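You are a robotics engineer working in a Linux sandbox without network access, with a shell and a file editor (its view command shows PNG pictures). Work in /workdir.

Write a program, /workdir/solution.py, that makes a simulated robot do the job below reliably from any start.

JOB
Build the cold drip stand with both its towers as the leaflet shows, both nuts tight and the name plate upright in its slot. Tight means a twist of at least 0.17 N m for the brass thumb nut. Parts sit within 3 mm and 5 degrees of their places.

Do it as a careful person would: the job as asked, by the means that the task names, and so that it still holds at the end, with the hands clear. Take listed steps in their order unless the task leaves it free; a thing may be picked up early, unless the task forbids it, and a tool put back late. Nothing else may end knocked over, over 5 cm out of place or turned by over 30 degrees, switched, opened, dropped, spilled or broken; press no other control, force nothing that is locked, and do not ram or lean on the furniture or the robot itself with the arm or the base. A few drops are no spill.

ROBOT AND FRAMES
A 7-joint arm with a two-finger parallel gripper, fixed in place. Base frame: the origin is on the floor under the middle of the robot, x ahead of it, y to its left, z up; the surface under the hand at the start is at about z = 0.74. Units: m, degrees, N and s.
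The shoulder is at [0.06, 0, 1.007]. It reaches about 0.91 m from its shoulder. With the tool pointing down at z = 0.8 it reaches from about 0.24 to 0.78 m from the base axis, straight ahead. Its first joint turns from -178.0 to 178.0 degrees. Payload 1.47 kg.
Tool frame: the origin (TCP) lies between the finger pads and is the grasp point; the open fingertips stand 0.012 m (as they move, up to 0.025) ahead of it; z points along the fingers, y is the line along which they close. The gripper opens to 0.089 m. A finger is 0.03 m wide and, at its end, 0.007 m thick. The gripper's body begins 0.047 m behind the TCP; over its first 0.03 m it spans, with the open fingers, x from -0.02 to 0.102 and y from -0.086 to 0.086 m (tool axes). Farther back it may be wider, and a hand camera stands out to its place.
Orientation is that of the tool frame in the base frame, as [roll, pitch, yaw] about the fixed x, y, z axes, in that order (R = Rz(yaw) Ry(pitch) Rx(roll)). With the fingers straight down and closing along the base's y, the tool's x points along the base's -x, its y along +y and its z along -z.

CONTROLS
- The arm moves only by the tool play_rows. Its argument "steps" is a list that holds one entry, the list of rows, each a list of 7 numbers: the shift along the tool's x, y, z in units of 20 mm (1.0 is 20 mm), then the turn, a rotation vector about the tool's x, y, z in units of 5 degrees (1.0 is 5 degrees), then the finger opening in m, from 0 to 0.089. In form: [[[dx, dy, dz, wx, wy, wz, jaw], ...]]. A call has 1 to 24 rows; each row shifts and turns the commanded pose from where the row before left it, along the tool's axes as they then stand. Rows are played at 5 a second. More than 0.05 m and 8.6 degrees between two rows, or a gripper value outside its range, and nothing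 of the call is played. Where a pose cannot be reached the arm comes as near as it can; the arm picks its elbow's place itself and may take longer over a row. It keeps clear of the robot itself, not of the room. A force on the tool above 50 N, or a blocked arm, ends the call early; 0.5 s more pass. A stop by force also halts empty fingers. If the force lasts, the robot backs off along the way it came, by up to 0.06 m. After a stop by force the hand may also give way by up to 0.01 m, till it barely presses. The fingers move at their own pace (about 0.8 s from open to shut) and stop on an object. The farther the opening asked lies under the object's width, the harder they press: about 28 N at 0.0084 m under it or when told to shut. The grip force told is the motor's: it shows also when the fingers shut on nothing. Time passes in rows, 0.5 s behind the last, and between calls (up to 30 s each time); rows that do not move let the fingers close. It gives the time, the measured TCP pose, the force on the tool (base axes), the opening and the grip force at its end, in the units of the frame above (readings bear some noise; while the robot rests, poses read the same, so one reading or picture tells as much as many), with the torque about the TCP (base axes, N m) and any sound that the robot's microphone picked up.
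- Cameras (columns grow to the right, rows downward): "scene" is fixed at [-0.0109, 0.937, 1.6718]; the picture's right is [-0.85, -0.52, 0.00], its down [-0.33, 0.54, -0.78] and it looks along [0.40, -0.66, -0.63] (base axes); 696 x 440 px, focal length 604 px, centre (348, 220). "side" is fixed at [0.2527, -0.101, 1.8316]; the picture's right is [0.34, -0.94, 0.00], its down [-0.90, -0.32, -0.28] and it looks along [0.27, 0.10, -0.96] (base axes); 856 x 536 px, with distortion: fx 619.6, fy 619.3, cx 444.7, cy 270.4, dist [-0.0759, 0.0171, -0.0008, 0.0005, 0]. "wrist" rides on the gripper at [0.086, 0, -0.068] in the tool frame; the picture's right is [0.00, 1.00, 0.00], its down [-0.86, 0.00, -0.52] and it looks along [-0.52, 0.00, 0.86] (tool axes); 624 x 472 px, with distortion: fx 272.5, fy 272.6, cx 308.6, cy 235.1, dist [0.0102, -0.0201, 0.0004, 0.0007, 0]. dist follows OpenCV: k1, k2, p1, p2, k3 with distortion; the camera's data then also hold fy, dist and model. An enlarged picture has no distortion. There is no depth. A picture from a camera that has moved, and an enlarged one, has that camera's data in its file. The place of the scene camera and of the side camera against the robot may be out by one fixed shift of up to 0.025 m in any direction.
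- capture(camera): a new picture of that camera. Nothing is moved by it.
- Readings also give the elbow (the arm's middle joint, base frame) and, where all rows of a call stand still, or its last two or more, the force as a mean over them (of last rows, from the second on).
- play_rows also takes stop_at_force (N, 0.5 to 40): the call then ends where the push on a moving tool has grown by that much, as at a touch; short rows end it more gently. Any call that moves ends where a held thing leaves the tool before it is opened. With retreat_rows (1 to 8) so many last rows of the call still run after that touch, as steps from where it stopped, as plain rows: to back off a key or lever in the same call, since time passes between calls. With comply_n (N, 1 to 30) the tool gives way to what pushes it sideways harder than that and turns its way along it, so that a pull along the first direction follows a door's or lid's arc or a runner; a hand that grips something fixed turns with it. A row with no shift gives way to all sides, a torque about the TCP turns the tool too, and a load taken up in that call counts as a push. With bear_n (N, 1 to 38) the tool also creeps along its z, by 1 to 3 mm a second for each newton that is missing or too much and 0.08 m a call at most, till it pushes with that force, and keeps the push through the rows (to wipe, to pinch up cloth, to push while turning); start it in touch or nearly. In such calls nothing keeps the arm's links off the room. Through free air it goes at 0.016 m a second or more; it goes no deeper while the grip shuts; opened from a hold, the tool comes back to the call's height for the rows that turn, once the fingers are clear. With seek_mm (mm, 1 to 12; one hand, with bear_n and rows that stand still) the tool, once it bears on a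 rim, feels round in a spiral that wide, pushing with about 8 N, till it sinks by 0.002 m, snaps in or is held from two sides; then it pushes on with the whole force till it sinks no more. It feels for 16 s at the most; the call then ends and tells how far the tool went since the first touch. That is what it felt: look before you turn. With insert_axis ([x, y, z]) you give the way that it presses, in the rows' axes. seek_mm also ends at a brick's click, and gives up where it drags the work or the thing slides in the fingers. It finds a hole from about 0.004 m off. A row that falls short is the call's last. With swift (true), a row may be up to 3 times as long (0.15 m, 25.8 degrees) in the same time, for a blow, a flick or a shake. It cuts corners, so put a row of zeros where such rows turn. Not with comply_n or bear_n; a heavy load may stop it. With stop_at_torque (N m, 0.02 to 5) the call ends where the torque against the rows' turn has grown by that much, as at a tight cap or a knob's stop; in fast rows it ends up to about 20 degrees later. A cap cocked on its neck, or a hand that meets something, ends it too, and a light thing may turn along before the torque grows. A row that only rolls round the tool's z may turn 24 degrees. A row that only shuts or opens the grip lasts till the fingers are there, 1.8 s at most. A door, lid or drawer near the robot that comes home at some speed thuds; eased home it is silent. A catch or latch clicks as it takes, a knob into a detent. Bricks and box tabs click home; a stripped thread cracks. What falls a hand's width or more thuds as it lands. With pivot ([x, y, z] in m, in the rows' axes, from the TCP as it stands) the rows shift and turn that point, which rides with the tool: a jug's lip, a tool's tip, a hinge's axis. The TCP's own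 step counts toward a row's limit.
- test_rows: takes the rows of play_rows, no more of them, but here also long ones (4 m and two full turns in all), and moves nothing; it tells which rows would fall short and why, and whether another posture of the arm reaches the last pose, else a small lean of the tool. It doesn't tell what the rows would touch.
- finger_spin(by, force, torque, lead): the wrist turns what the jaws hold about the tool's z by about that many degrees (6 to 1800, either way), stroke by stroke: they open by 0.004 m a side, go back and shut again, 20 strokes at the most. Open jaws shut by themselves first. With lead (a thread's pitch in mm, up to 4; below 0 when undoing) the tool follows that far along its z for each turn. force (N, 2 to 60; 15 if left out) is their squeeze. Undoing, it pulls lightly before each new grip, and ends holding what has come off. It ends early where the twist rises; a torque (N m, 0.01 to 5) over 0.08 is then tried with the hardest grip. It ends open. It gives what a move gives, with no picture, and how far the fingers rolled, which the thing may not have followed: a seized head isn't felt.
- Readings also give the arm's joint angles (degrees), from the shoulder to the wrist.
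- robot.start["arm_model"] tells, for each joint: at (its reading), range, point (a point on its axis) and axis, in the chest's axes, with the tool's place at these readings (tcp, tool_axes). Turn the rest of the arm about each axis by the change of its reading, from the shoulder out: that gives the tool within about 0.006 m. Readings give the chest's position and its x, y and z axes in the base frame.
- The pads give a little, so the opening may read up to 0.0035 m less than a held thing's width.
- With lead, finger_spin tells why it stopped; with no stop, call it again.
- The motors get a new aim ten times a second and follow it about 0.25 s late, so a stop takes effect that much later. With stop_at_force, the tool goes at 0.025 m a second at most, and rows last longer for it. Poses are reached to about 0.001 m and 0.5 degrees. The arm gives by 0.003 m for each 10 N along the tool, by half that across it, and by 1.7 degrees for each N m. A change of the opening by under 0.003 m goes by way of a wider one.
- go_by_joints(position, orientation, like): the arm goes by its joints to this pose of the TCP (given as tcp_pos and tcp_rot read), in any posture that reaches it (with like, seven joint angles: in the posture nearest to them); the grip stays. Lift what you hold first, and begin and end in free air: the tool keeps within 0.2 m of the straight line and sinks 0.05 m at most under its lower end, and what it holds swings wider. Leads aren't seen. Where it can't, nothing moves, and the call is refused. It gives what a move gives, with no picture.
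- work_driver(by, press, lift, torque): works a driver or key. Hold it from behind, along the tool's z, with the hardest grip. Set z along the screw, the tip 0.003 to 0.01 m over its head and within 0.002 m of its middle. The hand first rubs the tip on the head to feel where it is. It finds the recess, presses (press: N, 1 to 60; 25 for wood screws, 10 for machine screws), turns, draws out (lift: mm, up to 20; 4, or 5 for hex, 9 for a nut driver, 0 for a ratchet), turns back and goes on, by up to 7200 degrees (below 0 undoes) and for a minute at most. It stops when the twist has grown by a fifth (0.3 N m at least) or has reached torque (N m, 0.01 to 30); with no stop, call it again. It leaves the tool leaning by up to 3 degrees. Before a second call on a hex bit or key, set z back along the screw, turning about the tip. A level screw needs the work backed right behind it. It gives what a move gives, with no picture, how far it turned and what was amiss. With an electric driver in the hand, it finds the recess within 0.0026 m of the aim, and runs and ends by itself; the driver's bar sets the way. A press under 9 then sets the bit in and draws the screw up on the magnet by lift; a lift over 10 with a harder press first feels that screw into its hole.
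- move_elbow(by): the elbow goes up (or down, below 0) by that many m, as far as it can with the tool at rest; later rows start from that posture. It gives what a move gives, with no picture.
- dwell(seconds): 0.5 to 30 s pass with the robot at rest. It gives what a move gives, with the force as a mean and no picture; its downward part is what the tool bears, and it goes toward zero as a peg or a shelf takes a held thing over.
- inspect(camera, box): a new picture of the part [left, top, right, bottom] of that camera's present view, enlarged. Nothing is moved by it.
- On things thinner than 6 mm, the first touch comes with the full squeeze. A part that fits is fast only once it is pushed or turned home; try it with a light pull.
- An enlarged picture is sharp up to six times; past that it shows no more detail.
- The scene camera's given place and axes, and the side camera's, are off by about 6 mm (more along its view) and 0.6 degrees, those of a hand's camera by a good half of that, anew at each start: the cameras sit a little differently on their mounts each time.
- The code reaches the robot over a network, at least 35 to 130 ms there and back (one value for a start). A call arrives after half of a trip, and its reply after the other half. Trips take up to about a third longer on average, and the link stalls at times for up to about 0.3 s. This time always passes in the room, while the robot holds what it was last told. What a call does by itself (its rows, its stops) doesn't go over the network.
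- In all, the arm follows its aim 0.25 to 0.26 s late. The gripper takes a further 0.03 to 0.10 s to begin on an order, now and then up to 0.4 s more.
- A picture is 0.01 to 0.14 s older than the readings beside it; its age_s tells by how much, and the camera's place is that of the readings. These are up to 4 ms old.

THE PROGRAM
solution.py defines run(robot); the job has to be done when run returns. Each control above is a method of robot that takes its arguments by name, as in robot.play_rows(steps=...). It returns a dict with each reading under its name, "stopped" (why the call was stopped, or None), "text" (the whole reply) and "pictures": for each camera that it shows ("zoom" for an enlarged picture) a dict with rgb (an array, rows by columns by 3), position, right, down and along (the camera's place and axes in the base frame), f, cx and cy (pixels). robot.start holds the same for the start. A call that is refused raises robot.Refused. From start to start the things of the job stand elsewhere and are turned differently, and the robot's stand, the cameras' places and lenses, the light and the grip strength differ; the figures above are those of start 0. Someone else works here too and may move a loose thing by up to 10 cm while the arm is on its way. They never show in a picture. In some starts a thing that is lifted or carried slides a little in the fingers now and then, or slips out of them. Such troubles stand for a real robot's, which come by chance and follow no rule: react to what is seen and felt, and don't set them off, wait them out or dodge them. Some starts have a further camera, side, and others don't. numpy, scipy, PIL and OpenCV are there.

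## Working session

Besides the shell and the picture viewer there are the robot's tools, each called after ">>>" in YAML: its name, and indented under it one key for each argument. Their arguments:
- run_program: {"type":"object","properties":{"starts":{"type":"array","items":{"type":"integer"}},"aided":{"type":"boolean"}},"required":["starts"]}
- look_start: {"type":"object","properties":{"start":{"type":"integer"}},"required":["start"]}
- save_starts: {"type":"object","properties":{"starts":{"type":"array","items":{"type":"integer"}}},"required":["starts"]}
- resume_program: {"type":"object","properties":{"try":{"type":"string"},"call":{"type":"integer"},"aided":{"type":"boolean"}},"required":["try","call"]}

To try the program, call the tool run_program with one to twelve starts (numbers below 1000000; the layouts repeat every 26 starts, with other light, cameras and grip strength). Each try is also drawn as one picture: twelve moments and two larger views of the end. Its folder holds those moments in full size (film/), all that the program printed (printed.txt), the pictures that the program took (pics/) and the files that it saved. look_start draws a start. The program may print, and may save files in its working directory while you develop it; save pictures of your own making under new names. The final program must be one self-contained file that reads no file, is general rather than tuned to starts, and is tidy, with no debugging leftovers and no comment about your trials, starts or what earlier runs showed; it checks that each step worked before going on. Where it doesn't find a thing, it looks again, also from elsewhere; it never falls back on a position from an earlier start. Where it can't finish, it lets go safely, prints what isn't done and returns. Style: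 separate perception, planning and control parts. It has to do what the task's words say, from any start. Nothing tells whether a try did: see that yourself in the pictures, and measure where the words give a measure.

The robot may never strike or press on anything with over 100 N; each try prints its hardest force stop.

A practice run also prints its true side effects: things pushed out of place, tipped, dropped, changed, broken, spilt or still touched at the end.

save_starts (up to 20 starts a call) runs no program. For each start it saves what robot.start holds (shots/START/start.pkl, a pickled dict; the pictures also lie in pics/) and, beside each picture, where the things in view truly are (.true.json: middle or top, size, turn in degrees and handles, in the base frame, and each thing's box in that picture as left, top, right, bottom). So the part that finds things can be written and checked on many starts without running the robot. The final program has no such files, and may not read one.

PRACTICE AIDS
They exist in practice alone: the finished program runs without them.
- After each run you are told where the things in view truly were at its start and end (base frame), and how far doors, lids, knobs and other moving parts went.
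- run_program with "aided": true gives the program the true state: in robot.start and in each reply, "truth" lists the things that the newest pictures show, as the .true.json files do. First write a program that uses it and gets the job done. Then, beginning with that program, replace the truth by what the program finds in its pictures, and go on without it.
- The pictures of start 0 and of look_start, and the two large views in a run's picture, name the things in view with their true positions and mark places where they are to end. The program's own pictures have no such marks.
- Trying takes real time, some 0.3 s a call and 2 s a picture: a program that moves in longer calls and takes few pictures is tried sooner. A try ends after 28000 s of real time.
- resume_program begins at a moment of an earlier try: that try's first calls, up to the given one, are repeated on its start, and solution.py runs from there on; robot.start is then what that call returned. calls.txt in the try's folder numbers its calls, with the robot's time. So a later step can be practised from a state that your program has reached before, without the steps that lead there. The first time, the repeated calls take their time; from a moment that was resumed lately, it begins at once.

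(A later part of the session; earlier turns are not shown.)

>>> run_program:
  starts: [41,16,18,19,20,21,22,23,24,25,36,35]

```text
start 41: the program ran to its end; ended at 370 s after 130 calls; force stops 0; side effects: none; picture: runs/022_start41/film.png
truly, at the start (base frame, m): amber carafe middle [0.025, 0.549, 0.777], turned -56.0 degrees; wooden column middle [0.365, 0.608, 0.788], turned 51.0 degrees; clear brew glass middle [0.259, 0.446, 0.774], turned 135.0 degrees; steel filter basket middle [0.259, 0.705, 0.762], turned -146.0 degrees; white spreader disc middle [0.235, 0.234, 0.748], turned -161.0 degrees; black drip valve middle [0.121, 0.514, 0.754], turned 20.0 degrees; blue water tank middle [0.486, 0.48, 0.769], turned -149.0 degrees; wooden tank lid middle [0.152, 0.394, 0.752], turned -100.0 degrees; amber carafe middle [0.698, 0.202, 0.777], turned -147.0 degrees; wooden column middle [0.786, 0.063, 0.788], turned -173.0 degrees; clear brew glass middle [0.92, 0.045, 0.774], turned -155.0 degrees; steel filter basket middle [0.523, 0.095, 0.762], turned 49.0 degrees; white spreader disc middle [0.442, 0.038, 0.748], turned -121.0 degrees; black drip valve middle [0.574, -0.094, 0.754], turned -76.0 degrees; blue water tank middle [0.726, 0.02, 0.769], turned -23.0 degrees; wooden tank lid middle [0.632, 0.062, 0.752], turned 136.0 degrees
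truly, at the end (base frame, m): amber carafe middle [0.025, 0.549, 0.777], turned -56.0 degrees; wooden column middle [0.365, 0.608, 0.788], turned 51.0 degrees; clear brew glass middle [0.259, 0.446, 0.774], turned 135.0 degrees; steel filter basket middle [0.259, 0.705, 0.762], turned -146.0 degrees; white spreader disc middle [0.235, 0.234, 0.748], turned -161.0 degrees; black drip valve middle [0.121, 0.514, 0.754], turned 20.0 degrees; blue water tank middle [0.486, 0.48, 0.769], turned -149.0 degrees; wooden tank lid middle [0.152, 0.394, 0.752], turned -100.0 degrees; amber carafe middle [0.698, 0.202, 0.777], turned -147.0 degrees; wooden column middle [0.786, 0.063, 0.788], turned -173.0 degrees; clear brew glass middle [0.92, 0.045, 0.774], turned -155.0 degrees; steel filter basket middle [0.523, 0.095, 0.762], turned 49.0 degrees; white spreader disc middle [0.442, 0.038, 0.748], turned -121.0 degrees; black drip valve middle [0.574, -0.094, 0.754], turned -76.0 degrees; blue water tank middle [0.726, 0.02, 0.769], turned -23.0 degrees; wooden tank lid middle [0.632, 0.062, 0.752], turned 136.0 degrees
carafe [ 26. 549.] 0.79 True
    found water tank [726.  20.] 0.77 True
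    found water tank [487. 480.] 0.76 True
    found carafe [699. 202.] 0.73 True
    found brew glass [259. 445.] 0.67 True
stock 20 missing []
  move shelf [385. 247. 740.] tilt 0 [ 0.41 37.23  9.97  0.   -0.  ] -> [ 0.38 35.95  9.97  0.   -0.  ]
   travel      t359 n16 [384.  246.9 791.7] err [-0.6  0.3  2.4] F [0.2, -0.7, -0.3] w 73.7/0 J3 1 J7 -10  
   shot 47
    locate shelf [383.7 247. ] shift 1.0 score 0.96 colour 1.0
   take        t360 n2 [384.4 247.3 776.1] err [0.7 0.3 0.8] F [1.0, -0.3, 0.5] w 73.7/0 J3 1 J7 -9  
   feel_toward t362 n3 [383.6 247.6 762.9] err [-0.1  0.6  0.2] F [-0.5, -0.4, 0.8] w 73.7/0 J3 1 J7 -8  
   set_jaw     t363 n1 [383.6 247.7 763.3] err [-0.   0.3  0.5] F [-0.3, 0.0, 1.1] w 46.3/0 J3 1 J7 -8  
Looking again: the fingers didn't get hold of the shelf.
!! mishap m4 t 362.8
Stopped: the fingers didn't get hold of the shelf.
   set_jaw     t364 n1 [383.5 247.7 763.2] err [-0.1  0.2  0.2] F [0.2, -0.5, -0.8] w 58.7/0 J3 1 J7 -8  
   rise        t367 n12 [383.3 247.8 813.1] err [-0.3  0.2  0. ] F [-0.2, 0.5, 1.1] w 58.7/0 J3 2 J7 -9  
   travel      t370 n12 [ 325.2  196.5 1119. ] err [-0.5  0.8 -1. ] F [0.0, 0.1, 0.6] w 58.7/0 J3 2 J7 -1  
Not done: name plate, carafe, carafe, column, column, shelf, thumb nut, thumb nut, brew glass, brew glass, filter basket, filter basket, spreader disc, spreader disc, drip valve, drip valve, water tank, water tank, tank lid, tank lid

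start 16: the program ran to its end; ended at 927 s after 424 calls; force stops 0; side effects: none; picture: runs/022_start16/film.png
truly, at the start (base frame, m): amber carafe middle [0.558, 0.405, 0.777], turned -56.0 degrees; wooden column middle [0.286, 0.573, 0.788], turned 15.0 degrees; clear brew glass middle [0.093, 0.54, 0.774], turned 161.0 degrees; steel filter basket middle [0.149, 0.678, 0.762], turned 170.0 degrees; white spreader disc middle [0.103, 0.406, 0.748], turned -94.0 degrees; black drip valve middle [0.31, 0.476, 0.754], turned 115.0 degrees; blue water tank middle [0.445, 0.503, 0.769], turned -106.0 degrees; wooden tank lid middle [0.178, 0.359, 0.752], turned 129.0 degrees; amber carafe middle [0.72, -0.007, 0.777], turned -73.0 degrees; wooden column middle [0.631, 0.273, 0.788], turned -86.0 degrees; clear brew glass middle [0.701, 0.161, 0.774], turned 32.0 degrees; steel filter basket middle [0.479, 0.057, 0.762], turned 7.0 degrees; white spreader disc middle [0.46, 0.156, 0.748], turned -96.0 degrees; black drip valve middle [0.626, -0.036, 0.754], turned 48.0 degrees; blue water tank middle [0.789, 0.135, 0.769], turned -47.0 degrees; wooden tank lid middle [0.607, 0.118, 0.752], turned -96.0 degrees
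truly, at the end (base frame, m): amber carafe middle [0.428, 0.375, 0.801], turned -56.0 degrees; wooden column middle [0.381, 0.42, 0.812], turned -24.0 degrees; clear brew glass middle [0.488, 0.315, 0.886], turned 121.0 degrees; steel filter basket middle [0.489, 0.315, 0.906], turned 130.0 degrees; white spreader disc middle [0.49, 0.314, 0.916], turned -134.0 degrees; black drip valve middle [0.427, 0.375, 0.935], turned 115.0 degrees; blue water tank middle [0.427, 0.375, 0.971], turned -96.0 degrees; wooden tank lid middle [0.427, 0.375, 1.005], turned 89.0 degrees; amber carafe middle [0.488, 0.315, 0.801], turned 157.0 degrees; wooden column middle [0.534, 0.268, 0.812], turned -55.0 degrees; clear brew glass middle [0.427, 0.375, 0.886], turned 152.0 degrees; steel filter basket middle [0.428, 0.376, 0.906], turned 36.0 degrees; white spreader disc middle [0.427, 0.376, 0.916], turned -84.0 degrees; black drip valve middle [0.489, 0.315, 0.935], turned 99.0 degrees; blue water tank middle [0.489, 0.315, 0.971], turned -107.0 degrees; wooden tank lid middle [0.489, 0.315, 1.005], turned -66.0 degrees
0.7] F [-0.1, 0.1, -0.5] w 15.8/28 J3 -7 J7 85  
   travel      t912 n14 [ 488.2  313.5 1061. ] err [-0.3 -1.1  0.2] F [-0.3, -0.1, -0.6] w 15.8/28 J3 4 J7 82  
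   shot 71
    hold 0.85 [0. 0. 0.] pitch 0.0
   line_up     t913 n2 [ 488.6  314.3 1052. ] err [ 0.1 -0.3  1.2] F [0.7, 0.0, -0.6] w 15.8/28 J3 4 J7 82  
   feel_toward t914 n1 [ 488.9  314.1 1049.5] err [ 0.4 -0.5  0.2] F [-0.4, -0.4, -0.5] w 15.8/27 J3 4 J7 82  
   feel_toward t915 n1 [ 488.1  314.9 1047.8] err [-0.4  0.3 -0. ] F [1.2, -0.3, 0.2] w 15.8/28 J3 5 J7 82  
   feel_toward t915 n1 [ 488.6  314.6 1046.2] err [ 0.1  0.  -0.1] F [-0.6, 0.0, -0.6] w 15.8/28 J3 4 J7 82  
   feel_toward t917 n4 [ 488.6  314.8 1031.8] err [0.  0.2 5. ] F [-0.7, -0.1, -0.6] w 15.8/28 J3 4 J7 82 stopped in row 4: the force on the tool changed by as much as was aske 
    short -0.0 [-0.1  0.5]
   set_jaw     t918 n1 [ 488.6  314.8 1031.7] err [ 0.   0.  -0.1] F [0.1, 0.3, 0.1] w 27.7/0 J3 4 J7 82  
   rise        t919 n4 [ 488.5  316.7 1060.6] err [-0.1  1.9 -1.3] F [0.1, -0.4, 0.0] w 27.7/0 J3 5 J7 82  
   shot 72
    seat tank lid [0.1 0.9] free [-0.1  0.9 -0.2] tilt 0.3 scores 0.86 0.86
   set_jaw     t920 n1 [ 488.5  316.6 1060.5] err [-0.1  1.  -0.8] F [0.8, 0.4, 0.3] w 39.8/0 J3 5 J7 82  
   rise        t924 n12 [ 490.2  314.3 1111.8] err [ 1.7 -1.6  0.7] F [-0.9, 0.9, -0.4] w 39.8/0 J3 5 J7 82  
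   travel      t927 n12 [ 307.6  216.9 1121. ] err [-0.2 -1.1  1. ] F [0.9, -0.2, 0.2] w 39.8/0 J3 3 J7 -1  
The stand is built.

start 18: the program ran to its end; ended at 1453 s after 610 calls; force stops 0; side effects: none; picture: runs/022_start18/film.png
truly, at the start (base frame, m): amber carafe middle [0.651, 0.132, 0.777], turned -55.0 degrees; wooden column middle [0.394, -0.219, 0.788], turned 3.0 degrees; clear brew glass middle [0.314, 0.029, 0.774], turned 124.0 degrees; steel filter basket middle [0.367, -0.103, 0.762], turned -11.0 degrees; white spreader disc middle [0.475, -0.1, 0.748], turned 149.0 degrees; black drip valve middle [0.444, 0.023, 0.754], turned -172.0 degrees; blue water tank middle [0.631, -0.117, 0.769], turned -33.0 degrees; wooden tank lid middle [0.558, 0.016, 0.752], turned 174.0 degrees; amber carafe middle [0.631, -0.359, 0.777], turned -126.0 degrees; wooden column middle [0.315, -0.678, 0.788], turned 85.0 degrees; clear brew glass middle [0.586, -0.683, 0.774], turned 30.0 degrees; steel filter basket middle [0.531, -0.561, 0.762], turned -153.0 degrees; white spreader disc middle [0.443, -0.541, 0.748], turned -71.0 degrees; black drip valve middle [0.362, -0.568, 0.754], turned 85.0 degrees; blue water tank middle [0.622, -0.521, 0.769], turned -14.0 degrees; wooden tank lid middle [0.493, -0.679, 0.752], turned 47.0 degrees
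truly, at the end (base frame, m): amber carafe middle [0.517, -0.372, 0.801], turned 81.0 degrees; wooden column middle [0.517, -0.221, 0.812], turned -12.0 degrees; clear brew glass middle [0.517, -0.287, 0.886], turned 53.0 degrees; steel filter basket middle [0.518, -0.287, 0.906], turned -34.0 degrees; white spreader disc middle [0.519, -0.287, 0.916], turned 124.0 degrees; black drip valve middle [0.518, -0.287, 0.935], turned 147.0 degrees; blue water tank middle [0.518, -0.288, 0.971], turned -64.0 degrees; wooden tank lid middle [0.518, -0.287, 1.005], turned 127.0 degrees; amber carafe middle [0.517, -0.287, 0.801], turned -137.0 degrees; wooden column middle [0.517, -0.437, 0.812], turned 67.0 degrees; clear brew glass middle [0.517, -0.372, 0.886], turned 49.0 degrees; steel filter basket middle [0.517, -0.373, 0.906], turned -49.0 degrees; white spreader disc middle [0.518, -0.373, 0.916], turned -130.0 degrees; black drip valve middle [0.517, -0.373, 0.935], turned 119.0 degrees; blue water tank middle [0.518, -0.373, 0.971], turned -7.0 degrees; wooden tank lid middle [0.518, -0.373, 1.005], turned 16.0 degrees
0] w 15.9/21 J3 -13 J7 48  
   shot 109
    hold 0.87 [ 0.   0.  -0.4] pitch 0.0
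   line_up     t1438 n2 [ 517.4 -373.4 1049.9] err [-0.1 -1.1 -0.4] F [-0.2, 0.2, -1.3] w 15.9/21 J3 -13 J7 48  
   feel_toward t1439 n1 [ 517.1 -372.1 1048.3] err [-0.4  0.2 -0.5] F [0.6, 0.3, -0.6] w 15.9/21 J3 -13 J7 48  
   feel_toward t1440 n1 [ 517.8 -371.4 1047.8] err [0.3 0.9 0.5] F [0.2, 0.1, -0.2] w 15.9/22 J3 -13 J7 48  
   feel_toward t1441 n1 [ 517.6 -373.4 1045.8] err [ 0.1 -1.1  0. ] F [0.8, 0.0, 1.2] w 15.9/21 J3 -13 J7 48  
   feel_toward t1441 n1 [ 517.7 -372.  1044.3] err [0.2 0.3 0. ] F [0.3, 0.6, -0.7] w 15.9/21 J3 -13 J7 48  
   feel_toward t1443 n4 [ 518.3 -372.1 1031.3] err [ 0.6 -0.1  5. ] F [-0.6, -0.4, 1.0] w 15.9/21 J3 -13 J7 48 stopped in row 4: the force on the tool changed by as much as was aske 
    short 0.0 [0.7 0.1]
   set_jaw     t1444 n1 [ 518.3 -372.1 1031.3] err [0. 0. 0.] F [-0.1, 0.6, 0.8] w 27.9/0 J3 -13 J7 48  
   rise        t1446 n4 [ 517.4 -372.7 1061.2] err [-0.9 -0.6 -0.7] F [-0.3, -0.1, 0.3] w 27.9/0 J3 -13 J7 48  
   shot 110
    seat tank lid [0.  1.1] free [0.2 1.1 0.3] tilt 0.1 scores 0.91 0.91
   set_jaw     t1447 n1 [ 517.5 -372.6 1061.2] err [-0.4 -0.3 -0.4] F [-0.6, -0.2, -0.2] w 40.0/0 J3 -13 J7 48  
   rise        t1450 n12 [ 518.4 -371.  1111.3] err [ 0.6  1.4 -0.2] F [0.9, 0.6, -0.3] w 40.0/0 J3 -13 J7 48  
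   travel      t1453 n12 [ 337.  -180.3 1120.7] err [-0.2 -1.3  0.7] F [0.0, -0.5, 0.0] w 40.0/0 J3 -8 J7 4  
The stand is built.

start 19: the program ran to its end; ended at 951 s after 415 calls; force stops 0; side effects: none; picture: runs/022_start19/film.png
truly, at the start (base frame, m): amber carafe middle [0.259, 0.777, 0.777], turned -149.0 degrees; wooden column middle [0.19, 0.623, 0.788], turned 162.0 degrees; clear brew glass middle [0.337, 0.539, 0.774], turned 11.0 degrees; steel filter basket middle [0.075, 0.482, 0.762], turned 76.0 degrees; white spreader disc middle [0.239, 0.464, 0.748], turned -166.0 degrees; black drip valve middle [0.397, 0.618, 0.754], turned -35.0 degrees; blue water tank middle [0.115, 0.645, 0.769], turned -39.0 degrees; wooden tank lid middle [0.473, 0.559, 0.752], turned -163.0 degrees; amber carafe middle [0.647, 0.264, 0.777], turned 89.0 degrees; wooden column middle [0.709, 0.102, 0.788], turned 108.0 degrees; clear brew glass middle [0.701, 0.016, 0.774], turned -45.0 degrees; steel filter basket middle [0.802, 0.229, 0.762], turned 56.0 degrees; white spreader disc middle [0.601, 0.029, 0.748], turned 59.0 degrees; black drip valve middle [0.534, 0.085, 0.754], turned 174.0 degrees; blue water tank middle [0.594, 0.161, 0.769], turned 66.0 degrees; wooden tank lid middle [0.848, 0.06, 0.752], turned -110.0 degrees
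truly, at the end (base frame, m): amber carafe middle [0.523, 0.35, 0.801], turned -90.0 degrees; wooden column middle [0.416, 0.456, 0.812], turned 112.0 degrees; clear brew glass middle [0.462, 0.411, 0.886], turned 61.0 degrees; steel filter basket middle [0.463, 0.41, 0.906], turned 25.0 degrees; white spreader disc middle [0.463, 0.411, 0.916], turned 166.0 degrees; black drip valve middle [0.463, 0.41, 0.935], turned -55.0 degrees; blue water tank middle [0.524, 0.35, 0.971], turned -79.0 degrees; wooden tank lid middle [0.463, 0.411, 1.005], turned 177.0 degrees; amber carafe middle [0.463, 0.41, 0.801], turned -71.0 degrees; wooden column middle [0.569, 0.304, 0.812], turned 158.0 degrees; clear brew glass middle [0.523, 0.35, 0.886], turned -5.0 degrees; steel filter basket middle [0.524, 0.35, 0.906], turned -5.0 degrees; white spreader disc middle [0.525, 0.349, 0.916], turned 100.0 degrees; black drip valve middle [0.524, 0.35, 0.935], turned -146.0 degrees; blue water tank middle [0.463, 0.41, 0.971], turned 85.0 degrees; wooden tank lid middle [0.524, 0.349, 1.005], turned -161.0 degrees
 feel_toward t936 n1 [ 525.   349.9 1051.5] err [0.4 0.6 1.4] F [0.2, 0.8, -0.5] w 16.0/28 J3 0 J7 82  
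   feel_toward t937 n1 [ 523.9  349.5 1047.8] err [-0.7  0.2 -0.8] F [0.3, -0.2, -0.4] w 16.0/27 J3 0 J7 82  
   feel_toward t938 n1 [ 525.1  348.9 1048. ] err [ 0.5 -0.4  0.9] F [-0.5, 0.2, -0.2] w 16.0/28 J3 0 J7 81  
   feel_toward t939 n1 [ 524.2  349.1 1045.8] err [-0.4 -0.2  0.2] F [-0.1, 0.1, 0.4] w 16.0/28 J3 0 J7 82  
   feel_toward t939 n1 [ 525.2  349.8 1042.9] err [ 0.6  0.5 -1.2] F [0.7, 0.8, 0.0] w 16.0/28 J3 0 J7 82  
   feel_toward t940 n1 [ 523.9  349.  1042.8] err [-0.7 -0.3  0.2] F [0.1, 0.2, -1.6] w 16.0/28 J3 0 J7 82  
   feel_toward t942 n3 [ 523.8  348.9 1032.4] err [-0.1 -0.1  4.8] F [-0.1, -0.3, 0.0] w 16.0/28 J3 0 J7 82 stopped in row 3: the force on the tool changed by as much as was aske 
    short -0.2 [-0.8 -0.4]
   set_jaw     t943 n1 [ 523.8  348.9 1032.3] err [ 0.   0.  -0.1] F [-0.2, 0.4, -0.3] w 27.7/0 J3 0 J7 82  
   rise        t944 n3 [ 524.1  349.2 1062.6] err [0.3 0.3 0.7] F [-0.8, 0.9, -0.9] w 27.7/0 J3 0 J7 82  
   shot 74
    seat tank lid [0.1 0. ] free [0.1 0.  0.2] tilt 0.2 scores 0.88 0.88
   set_jaw     t945 n1 [ 524.2  349.2 1062.4] err [0.3 0.2 0.2] F [0.2, 0.5, -1.0] w 39.3/0 J3 0 J7 82  
   rise        t948 n12 [ 523.7  349.2 1111.1] err [-0.3  0.1 -1.2] F [0.3, 0.4, -0.7] w 39.3/0 J3 0 J7 82  
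   travel      t951 n12 [ 305.5  220.5 1117.7] err [-0.7  0.7 -2.3] F [0.0, -0.1, 0.7] w 39.3/0 J3 1 J7 -0  
The stand is built.

start 20: the program ran to its end; ended at 995 s after 460 calls; force stops 0; side effects: none; picture: runs/022_start20/film.png
truly, at the start (base frame, m): amber carafe middle [0.177, 0.581, 0.777], turned 135.0 degrees; wooden column middle [0.116, 0.449, 0.788], turned -6.0 degrees; clear brew glass middle [0.38, 0.704, 0.774], turned 147.0 degrees; steel filter basket middle [0.167, 0.313, 0.762], turned 88.0 degrees; white spreader disc middle [0.041, 0.602, 0.748], turned -143.0 degrees; black drip valve middle [0.272, 0.476, 0.754], turned 8.0 degrees; blue water tank middle [0.227, 0.72, 0.769], turned -83.0 degrees; wooden tank lid middle [0.329, 0.557, 0.752], turned 30.0 degrees; amber carafe middle [0.662, 0.268, 0.777], turned -126.0 degrees; wooden column middle [0.566, 0.397, 0.788], turned -50.0 degrees; clear brew glass middle [0.766, 0.05, 0.774], turned 144.0 degrees; steel filter basket middle [0.488, 0.109, 0.762], turned -73.0 degrees; white spreader disc middle [0.6, -0.005, 0.748], turned -93.0 degrees; black drip valve middle [0.433, 0.04, 0.754], turned -37.0 degrees; blue water tank middle [0.648, 0.142, 0.769], turned 147.0 degrees; wooden tank lid middle [0.834, 0.289, 0.752], turned -147.0 degrees
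truly, at the end (base frame, m): amber carafe middle [0.487, 0.314, 0.801], turned -74.0 degrees; wooden column middle [0.534, 0.268, 0.812], turned -35.0 degrees; clear brew glass middle [0.427, 0.374, 0.886], turned 107.0 degrees; steel filter basket middle [0.427, 0.375, 0.906], turned 48.0 degrees; white spreader disc middle [0.49, 0.314, 0.916], turned 169.0 degrees; black drip valve middle [0.427, 0.375, 0.935], turned -52.0 degrees; blue water tank middle [0.489, 0.314, 0.971], turned 157.0 degrees; wooden tank lid middle [0.428, 0.375, 1.005], turned 1.0 degrees; amber carafe middle [0.428, 0.374, 0.801], turned 75.0 degrees; wooden column middle [0.381, 0.42, 0.812], turned -50.0 degrees; clear brew glass middle [0.488, 0.314, 0.886], turned 94.0 degrees; steel filter basket middle [0.489, 0.314, 0.906], turned -33.0 degrees; black drip valve middle [0.489, 0.314, 0.935], turned 4.0 degrees; blue water tank middle [0.428, 0.375, 0.971], turned 167.0 degrees; wooden tank lid middle [0.489, 0.314, 1.005], turned 143.0 degrees; wooden bridge middle [0.457, 0.344, 0.866], turned -45.0 degrees
-0.2 -0.7 -0.2] F [0.4, 0.2, -0.1] w 31.9/0 J3 16 J7 2  
   set_jaw     t976 n1 [701.  207.6 778.6] err [-0.3 -0.3 -0.3] F [0.2, 0.2, 0.9] w 16.0/28 J3 16 J7 2  
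   rise        t977 n3 [702.1 207.9 808.5] err [1.  0.1 0.2] F [-0.1, -0.4, -0.4] w 16.0/28 J3 16 J7 2  
   travel      t981 n15 [ 487.9  316.  1061. ] err [0.2 1.7 0.4] F [0.1, 0.1, -0.7] w 16.0/28 J3 13 J7 83  
   shot 74
    hold 0.86 [0. 0. 0.] pitch 0.0
   line_up     t982 n2 [ 487.6  315.3 1050.8] err [-0.1  1.   0.2] F [-0.5, 0.3, -0.6] w 16.0/28 J3 13 J7 83  
   feel_toward t983 n1 [ 487.4  314.4 1048.9] err [-0.3  0.1 -0.2] F [0.1, -0.2, -0.3] w 16.0/28 J3 13 J7 83  
   feel_toward t985 n4 [ 487.8  314.8 1031.5] err [0.4 0.4 4.9] F [-0.1, 0.0, 0.6] w 16.0/28 J3 13 J7 83 stopped in row 4: the force on the tool changed by as much as was aske 
    short -0.1 [0.3 0.7]
   set_jaw     t986 n1 [ 487.8  314.7 1031.5] err [ 0.  -0.1  0. ] F [0.0, 1.1, -0.8] w 27.5/0 J3 13 J7 83  
   rise        t987 n4 [ 486.6  315.4 1062.1] err [-1.2  0.7  0.2] F [-0.2, -0.6, -0.5] w 27.5/0 J3 13 J7 83  
   shot 75
    seat tank lid [0.1 0.7] free [0.1 0.7 0. ] tilt 0.2 scores 0.89 0.89
   set_jaw     t988 n1 [ 486.8  315.3 1061.9] err [-0.5  0.3 -0.1] F [0.3, 0.2, -0.3] w 39.7/0 J3 13 J7 83  
   rise        t992 n12 [ 487.4  314.8 1110.5] err [ 0.3 -0.3 -1.5] F [0.9, -0.1, 0.8] w 39.7/0 J3 13 J7 83  
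   travel      t995 n12 [ 308.8  215.9 1119.5] err [ 0.4 -1.4 -0.5] F [-0.1, -1.1, -0.2] w 39.7/0 J3 8 J7 -4  
The stand is built.

start 21: the program ran to its end; ended at 1081 s after 506 calls; force stops 0; side effects: none; picture: runs/022_start21/film.png
truly, at the start (base frame, m): amber carafe middle [0.449, 0.532, 0.777], turned 151.0 degrees; wooden column middle [0.275, 0.55, 0.788], turned -105.0 degrees; clear brew glass middle [0.307, 0.632, 0.774], turned 106.0 degrees; steel filter basket middle [0.064, 0.678, 0.762], turned -145.0 degrees; white spreader disc middle [0.171, 0.802, 0.748], turned 101.0 degrees; black drip valve middle [-0.026, 0.645, 0.754], turned -145.0 degrees; blue water tank middle [0.162, 0.661, 0.769], turned -128.0 degrees; wooden tank lid middle [0.094, 0.535, 0.752], turned -166.0 degrees; amber carafe middle [0.392, 0.161, 0.777], turned 68.0 degrees; wooden column middle [0.532, 0.424, 0.788], turned 27.0 degrees; clear brew glass middle [0.584, 0.04, 0.774], turned -62.0 degrees; steel filter basket middle [0.521, -0.011, 0.762], turned -138.0 degrees; white spreader disc middle [0.744, 0.148, 0.748], turned -134.0 degrees; black drip valve middle [0.563, 0.279, 0.754], turned -13.0 degrees; blue water tank middle [0.535, 0.145, 0.769], turned -66.0 degrees; wooden tank lid middle [0.664, 0.183, 0.752], turned -27.0 degrees
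truly, at the end (base frame, m): amber carafe middle [0.356, 0.445, 0.801], turned -29.0 degrees; wooden column middle [0.31, 0.491, 0.812], turned -113.0 degrees; clear brew glass middle [0.357, 0.446, 0.886], turned 25.0 degrees; steel filter basket middle [0.357, 0.446, 0.906], turned 174.0 degrees; white spreader disc middle [0.418, 0.386, 0.916], turned 1.0 degrees; black drip valve middle [0.418, 0.386, 0.935], turned 175.0 degrees; blue water tank middle [0.356, 0.447, 0.971], turned -168.0 degrees; wooden tank lid middle [0.356, 0.446, 1.005], turned 150.0 degrees; amber carafe middle [0.417, 0.385, 0.801], turned -82.0 degrees; wooden column middle [0.463, 0.338, 0.812], turned 47.0 degrees; clear brew glass middle [0.417, 0.385, 0.886], turned -3.0 degrees; steel filter basket middle [0.418, 0.385, 0.906], turned -78.0 degrees; white spreader disc middle [0.355, 0.446, 0.916], turned -96.0 degrees; black drip valve middle [0.356, 0.447, 0.935], turned 7.0 degrees; blue water tank middle [0.418, 0.387, 0.971], turned -27.0 degrees; wooden tank lid middle [0.418, 0.386, 1.005], turned 12.0 degrees
  385.5 1054.9] err [ 0.7 -0.3  0.1] F [-0.3, 0.0, -0.8] w 15.5/21 J3 12 J7 -87  
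   feel_toward t1067 n1 [ 417.2  386.8 1053.3] err [-0.3  1.  -0. ] F [0.4, -0.7, -0.4] w 15.5/21 J3 12 J7 -86  
   feel_toward t1068 n1 [ 417.1  385.3 1052.1] err [-0.4 -0.5  0.3] F [0.1, 0.6, 0.7] w 15.5/21 J3 12 J7 -87  
   feel_toward t1068 n1 [ 418.   386.1 1050.4] err [0.5 0.3 0.1] F [-0.1, 0.4, 0.1] w 15.5/21 J3 12 J7 -86  
   feel_toward t1069 n1 [ 417.1  385.3 1049.1] err [-0.4 -0.5  0.3] F [-0.3, 0.6, -0.4] w 15.5/20 J3 12 J7 -87  
   feel_toward t1070 n1 [ 417.2  385.6 1046.6] err [-0.3 -0.2 -0.7] F [-0.8, 0.6, -0.2] w 15.5/21 J3 12 J7 -86  
   feel_toward t1071 n3 [ 418.1  386.4 1037.3] err [0.9 0.8 5. ] F [0.8, 0.3, 0.7] w 15.5/21 J3 12 J7 -86 stopped in row 3: the force on the tool changed by as much as was aske 
    short 0.0 [0.8 0.5]
   set_jaw     t1072 n1 [ 418.1  386.4 1037.3] err [0. 0. 0.] F [-0.1, 0.5, 0.1] w 27.9/0 J3 12 J7 -86  
   rise        t1073 n3 [ 418.4  386.6 1062.6] err [0.3 0.2 0.7] F [-0.2, -0.3, 0.1] w 27.9/0 J3 12 J7 -86  
   shot 87
    seat tank lid [-0.2  1.9] free [-0.2  1.9 -0.1] tilt 0.3 scores 0.91 0.91
   set_jaw     t1075 n1 [ 418.4  386.5 1062.5] err [0.2 0.  0.3] F [0.5, -0.1, 0.3] w 39.8/0 J3 12 J7 -86  
   rise        t1078 n12 [ 418.1  386.  1111.7] err [-0.2 -0.5 -0.6] F [-0.2, 0.2, -0.1] w 39.8/0 J3 13 J7 -86  
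   travel      t1081 n13 [ 265.9  258.3 1118.6] err [ 0.2  0.2 -1.4] F [-0.8, 0.6, -0.7] w 39.8/0 J3 15 J7 -8  
The stand is built.

start 22: the program ran to its end; ended at 1107 s after 509 calls; force stops 0; side effects: none; picture: runs/022_start22/film.png
truly, at the start (base frame, m): amber carafe middle [0.434, 0.547, 0.777], turned -34.0 degrees; wooden column middle [0.589, 0.392, 0.788], turned 116.0 degrees; clear brew glass middle [0.285, 0.395, 0.774], turned 71.0 degrees; steel filter basket middle [0.548, 0.483, 0.762], turned -84.0 degrees; white spreader disc middle [0.469, 0.402, 0.748], turned -3.0 degrees; black drip valve middle [0.613, 0.668, 0.754], turned 46.0 degrees; blue water tank middle [0.336, 0.489, 0.769], turned -60.0 degrees; wooden tank lid middle [0.356, 0.664, 0.752], turned 53.0 degrees; amber carafe middle [0.626, 0.101, 0.777], turned 126.0 degrees; wooden column middle [0.388, -0.141, 0.788], turned 97.0 degrees; clear brew glass middle [0.765, -0.088, 0.774], turned 34.0 degrees; steel filter basket middle [0.314, -0.087, 0.762], turned -79.0 degrees; white spreader disc middle [0.644, -0.272, 0.748], turned -154.0 degrees; black drip valve middle [0.58, -0.035, 0.754], turned -18.0 degrees; blue water tank middle [0.498, -0.301, 0.769], turned 85.0 degrees; wooden tank lid middle [0.46, -0.044, 0.752], turned 114.0 degrees
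truly, at the end (base frame, m): amber carafe middle [0.517, 0.128, 0.801], turned 116.0 degrees; wooden column middle [0.516, 0.278, 0.812], turned 96.0 degrees; clear brew glass middle [0.517, 0.214, 0.886], turned 90.0 degrees; steel filter basket middle [0.518, 0.215, 0.906], turned -114.0 degrees; white spreader disc middle [0.517, 0.215, 0.916], turned -60.0 degrees; black drip valve middle [0.518, 0.127, 0.935], turned 87.0 degrees; blue water tank middle [0.518, 0.215, 0.971], turned -110.0 degrees; wooden tank lid middle [0.517, 0.128, 1.005], turned 74.0 degrees; amber carafe middle [0.516, 0.213, 0.801], turned -76.0 degrees; wooden column middle [0.517, 0.062, 0.812], turned 148.0 degrees; clear brew glass middle [0.517, 0.127, 0.886], turned 35.0 degrees; steel filter basket middle [0.518, 0.127, 0.906], turned -39.0 degrees; white spreader disc middle [0.518, 0.128, 0.916], turned -102.0 degrees; black drip valve middle [0.518, 0.215, 0.935], turned -8.0 degrees; blue water tank middle [0.517, 0.127, 0.971], turned 145.0 degrees; wooden tank lid middle [0.518, 0.215, 1.005], turned 95.0 degrees
3] w 15.9/28 J3 11 J7 1  
   rise        t1086 n3 [335.4 614.  809.8] err [ 1.1 -0.3  1.1] F [-0.2, -0.2, -0.7] w 15.9/28 J3 11 J7 1  
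   travel      t1092 n24 [ 518.2  145.8 1071.7] err [-1.6 -0.3 -0.1] F [-0.2, 0.2, -1.6] w 15.9/28 J3 5 J7 -72  
   travel      t1094 n2 [ 514.3  127.2 1062. ] err [-2.7 -0.5  0.2] F [0.3, 0.5, -0.9] w 15.9/28 J3 4 J7 -74  
   shot 89
    hold 0.88 [-0.3  0.   0. ] pitch 0.0
   line_up     t1095 n2 [ 516.8  128.2 1052.7] err [-0.2  0.2  0.9] F [-0.2, 0.3, 0.3] w 15.9/28 J3 4 J7 -74  
   feel_toward t1096 n1 [ 516.8  128.4 1050.2] err [-0.2  0.4 -0.1] F [-0.8, 0.4, 0.2] w 15.9/28 J3 4 J7 -74  
   feel_toward t1097 n4 [ 517.1  128.4 1032.5] err [0.3 0.  4.7] F [-0.2, -0.3, 1.1] w 15.9/28 J3 4 J7 -74 stopped in row 4: the force on the tool changed by as much as was aske 
    short -0.3 [0.3 0.4]
   set_jaw     t1098 n1 [ 517.1  128.3 1032.5] err [ 0.  -0.1  0. ] F [-0.5, 0.6, 0.1] w 27.3/0 J3 4 J7 -74  
   rise        t1100 n3 [ 516.8  129.  1062.2] err [-0.3  0.7  0.3] F [-0.2, 0.9, -0.8] w 27.3/0 J3 4 J7 -74  
   shot 90
    seat tank lid [-0.5  0.2] free [-0.4  0.2 -0.3] tilt 0.3 scores 0.91 0.91
   set_jaw     t1101 n1 [ 517.   129.  1061.8] err [ 0.   0.4 -0.2] F [-0.7, 1.2, -0.4] w 39.3/0 J3 4 J7 -74  
   rise        t1104 n12 [ 518.1  128.  1110.8] err [ 1.1 -0.7 -1.2] F [-0.7, 0.3, 0.3] w 39.3/0 J3 4 J7 -74  
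   travel      t1107 n11 [ 373.   103.5 1119. ] err [-0.3 -0.3 -1. ] F [0.5, -0.3, 0.2] w 39.3/0 J3 9 J7 -5  
The stand is built.

start 23: the program ran to its end; ended at 1184 s after 539 calls; force stops 0; side effects: none; picture: runs/022_start23/film.png
truly, at the start (base frame, m): amber carafe middle [0.092, 0.736, 0.777], turned 142.0 degrees; wooden column middle [0.504, 0.493, 0.788], turned 114.0 degrees; clear brew glass middle [0.036, 0.444, 0.774], turned -95.0 degrees; steel filter basket middle [-0.002, 0.555, 0.762], turned 13.0 degrees; white spreader disc middle [0.223, 0.483, 0.748], turned -129.0 degrees; black drip valve middle [0.281, 0.194, 0.754], turned 154.0 degrees; blue water tank middle [0.1, 0.61, 0.769], turned -20.0 degrees; wooden tank lid middle [0.349, 0.624, 0.752], turned -144.0 degrees; amber carafe middle [0.689, 0.051, 0.777], turned -144.0 degrees; wooden column middle [0.481, 0.124, 0.788], turned 94.0 degrees; clear brew glass middle [0.769, 0.229, 0.774], turned -89.0 degrees; steel filter basket middle [0.546, 0.17, 0.762], turned -70.0 degrees; white spreader disc middle [0.641, 0.317, 0.748], turned -94.0 degrees; black drip valve middle [0.663, 0.2, 0.754], turned 156.0 degrees; blue water tank middle [0.452, 0.043, 0.769], turned 165.0 degrees; wooden tank lid middle [0.551, -0.021, 0.752], turned 63.0 degrees
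truly, at the end (base frame, m): amber carafe middle [0.452, 0.349, 0.801], turned -167.0 degrees; wooden column middle [0.344, 0.455, 0.812], turned 114.0 degrees; clear brew glass middle [0.391, 0.409, 0.886], turned 151.0 degrees; steel filter basket middle [0.453, 0.35, 0.906], turned -33.0 degrees; white spreader disc middle [0.391, 0.409, 0.916], turned -123.0 degrees; black drip valve middle [0.39, 0.409, 0.935], turned 155.0 degrees; blue water tank middle [0.39, 0.409, 0.971], turned -69.0 degrees; wooden tank lid middle [0.389, 0.408, 1.005], turned -163.0 degrees; amber carafe middle [0.391, 0.41, 0.801], turned -103.0 degrees; wooden column middle [0.498, 0.303, 0.812], turned 135.0 degrees; clear brew glass middle [0.452, 0.349, 0.886], turned -146.0 degrees; steel filter basket middle [0.391, 0.409, 0.906], turned -67.0 degrees; white spreader disc middle [0.453, 0.35, 0.916], turned -79.0 degrees; black drip valve middle [0.453, 0.349, 0.935], turned -173.0 degrees; blue water tank middle [0.452, 0.349, 0.971], turned -154.0 degrees; wooden tank lid middle [0.451, 0.349, 1.005], turned 114.0 degrees
[0.2, 0.0, 0.2] w 31.5/0 J3 -12 J7 87  
   set_jaw     t1165 n1 [550.7 -21.7 779. ] err [ 0.  -0.1  0.2] F [-0.8, 0.2, 0.2] w 15.7/22 J3 -12 J7 87  
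   rise        t1166 n3 [550.2 -21.  807.6] err [-0.5  0.6 -0.8] F [0.0, 0.6, -0.1] w 15.7/22 J3 -13 J7 88  
   travel      t1170 n18 [ 452.1  348.9 1059.9] err [ 0.6  0.4 -1.1] F [-0.2, -0.8, -0.1] w 15.7/22 J3 8 J7 87  
   shot 101
    hold 0.85 [-0.3  0.  -0.4] pitch 0.0
   line_up     t1171 n2 [ 451.5  348.4 1050.5] err [-0.2  0.1 -0.1] F [0.1, -0.3, -0.3] w 15.7/22 J3 8 J7 87  
   feel_toward t1172 n1 [ 451.4  348.2 1049.3] err [-0.3 -0.1  0.2] F [0.0, 0.1, -0.9] w 15.7/22 J3 8 J7 87  
   feel_toward t1174 n4 [ 452.1  348.8 1031.7] err [0.7 0.6 5.1] F [0.6, 0.2, 1.2] w 15.7/22 J3 8 J7 87 stopped in row 4: the force on the tool changed by as much as was aske 
    short 0.1 [0.4 0.7]
   set_jaw     t1175 n1 [ 452.1  348.8 1031.7] err [0. 0. 0.] F [0.5, -0.9, 0.0] w 27.6/0 J3 8 J7 87  
   rise        t1176 n4 [ 452.4  348.8 1061.6] err [ 0.3  0.  -0.3] F [-0.6, 0.3, 0.3] w 27.6/0 J3 8 J7 87  
   shot 102
    seat tank lid [-0.5  1.4] free [-0.4  1.4  0.1] tilt 0.1 scores 0.89 0.89
   set_jaw     t1178 n1 [ 452.4  348.8 1061.6] err [ 0.2  0.  -0.2] F [-0.6, -0.9, -0.2] w 39.4/0 J3 8 J7 87  
   rise        t1180 n12 [ 452.3  348.7 1110.9] err [ 0.  -0.1 -0.8] F [0.4, -0.2, -0.2] w 39.4/0 J3 8 J7 87  
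   travel      t1184 n13 [ 288.4  237.6 1119.6] err [ 0.4 -0.9 -0.4] F [0.7, -0.2, 0.5] w 39.4/0 J3 4 J7 -2  
The stand is built.

start 24: the program ran to its end; ended at 987 s after 425 calls; force stops 0; side effects: none; picture: runs/022_start24/film.png
truly, at the start (base frame, m): amber carafe middle [0.698, 0.324, 0.777], turned 88.0 degrees; wooden column middle [0.413, 0.222, 0.788], turned 11.0 degrees; clear brew glass middle [0.592, 0.173, 0.774], turned -32.0 degrees; steel filter basket middle [0.391, -0.097, 0.762], turned 89.0 degrees; white spreader disc middle [0.332, 0.269, 0.748], turned 92.0 degrees; black drip valve middle [0.316, 0.143, 0.754], turned 20.0 degrees; blue water tank middle [0.584, 0.062, 0.769], turned -97.0 degrees; wooden tank lid middle [0.381, 0.043, 0.752], turned -113.0 degrees; amber carafe middle [0.5, -0.565, 0.777], turned 107.0 degrees; wooden column middle [0.475, -0.453, 0.788], turned 153.0 degrees; clear brew glass middle [0.671, -0.399, 0.774], turned 162.0 degrees; steel filter basket middle [0.521, -0.337, 0.762], turned -84.0 degrees; white spreader disc middle [0.539, -0.426, 0.748], turned -167.0 degrees; black drip valve middle [0.388, -0.42, 0.754], turned 99.0 degrees; blue water tank middle [0.4, -0.321, 0.769], turned -106.0 degrees; wooden tank lid middle [0.283, -0.341, 0.752], turned -117.0 degrees
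truly, at the end (base frame, m): amber carafe middle [0.517, -0.088, 0.801], turned -33.0 degrees; wooden column middle [0.516, -0.022, 0.812], turned -40.0 degrees; clear brew glass middle [0.517, -0.087, 0.886], turned 17.0 degrees; steel filter basket middle [0.518, -0.086, 0.906], turned 138.0 degrees; white spreader disc middle [0.518, -0.174, 0.916], turned 38.0 degrees; black drip valve middle [0.518, -0.086, 0.935], turned -31.0 degrees; blue water tank middle [0.518, -0.087, 0.971], turned -98.0 degrees; wooden tank lid middle [0.519, -0.087, 1.005], turned -144.0 degrees; amber carafe middle [0.517, -0.172, 0.801], turned -114.0 degrees; wooden column middle [0.517, -0.238, 0.812], turned -158.0 degrees; clear brew glass middle [0.517, -0.173, 0.886], turned 101.0 degrees; steel filter basket middle [0.518, -0.173, 0.906], turned -84.0 degrees; white spreader disc middle [0.518, -0.087, 0.916], turned -146.0 degrees; black drip valve middle [0.518, -0.174, 0.935], turned 138.0 degrees; blue water tank middle [0.518, -0.174, 0.971], turned -77.0 degrees; wooden tank lid middle [0.518, -0.174, 1.005], turned -68.0 degrees
.6/0 J3 -27 J7 75  
   set_jaw     t968 n1 [ 282.9 -340.6  779.5] err [-0.1  0.   0.4] F [0.2, 0.0, 0.5] w 16.1/28 J3 -27 J7 75  
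   rise        t970 n3 [ 283.4 -341.1  809.3] err [ 0.5 -0.5  0.5] F [0.0, -0.3, -1.4] w 16.1/28 J3 -29 J7 79  
   travel      t973 n14 [ 519.2 -172.5 1060.5] err [ 1.5  1.  -1. ] F [0.4, -0.1, -0.9] w 16.1/28 J3 -12 J7 70  
   shot 73
    hold 0.84 [-0.3  0.   0. ] pitch 0.0
   line_up     t975 n2 [ 517.6 -174.6 1051.4] err [-0.1 -0.8 -0.1] F [1.0, 0.0, 0.1] w 16.1/28 J3 -12 J7 69  
   feel_toward t976 n1 [ 517.9 -173.9 1050. ] err [ 0.2 -0.1  0. ] F [-1.0, 0.2, -0.8] w 16.1/28 J3 -12 J7 69  
   feel_toward t978 n4 [ 517.7 -174.1 1032.1] err [-0.2 -0.2  4.6] F [-0.4, 0.6, 1.4] w 16.1/28 J3 -12 J7 69 stopped in row 4: the force on the tool changed by as much as was aske 
    short -0.4 [ 0.1 -0.2]
   set_jaw     t978 n1 [ 517.7 -174.1 1032. ] err [ 0.   0.  -0.1] F [-0.1, -0.3, 0.7] w 27.6/0 J3 -12 J7 69  
   rise        t980 n3 [ 518.7 -174.4 1061.5] err [ 1.  -0.3 -0.4] F [0.2, -0.3, -0.5] w 27.6/0 J3 -12 J7 69  
   shot 74
    seat tank lid [1.3 0.9] free [ 1.2  1.  -0.3] tilt 0.1 scores 0.91 0.91
   set_jaw     t981 n1 [ 518.7 -174.3 1061.5] err [ 0.6 -0.1 -0.2] F [-0.2, -0.2, -0.1] w 39.4/0 J3 -12 J7 69  
   rise        t984 n12 [ 517.8 -174.3 1111.4] err [-0.5 -0.  -0.3] F [0.4, 0.4, 0.2] w 39.4/0 J3 -12 J7 69  
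   travel      t987 n11 [ 381.2  -75.4 1119. ] err [-0.   0.2 -1. ] F [-0.2, 0.9, -0.1] w 39.4/0 J3 -10 J7 5  
The stand is built.

start 25: the program ran to its end; ended at 913 s after 423 calls; force stops 0; side effects: none; picture: runs/022_start25/film.png
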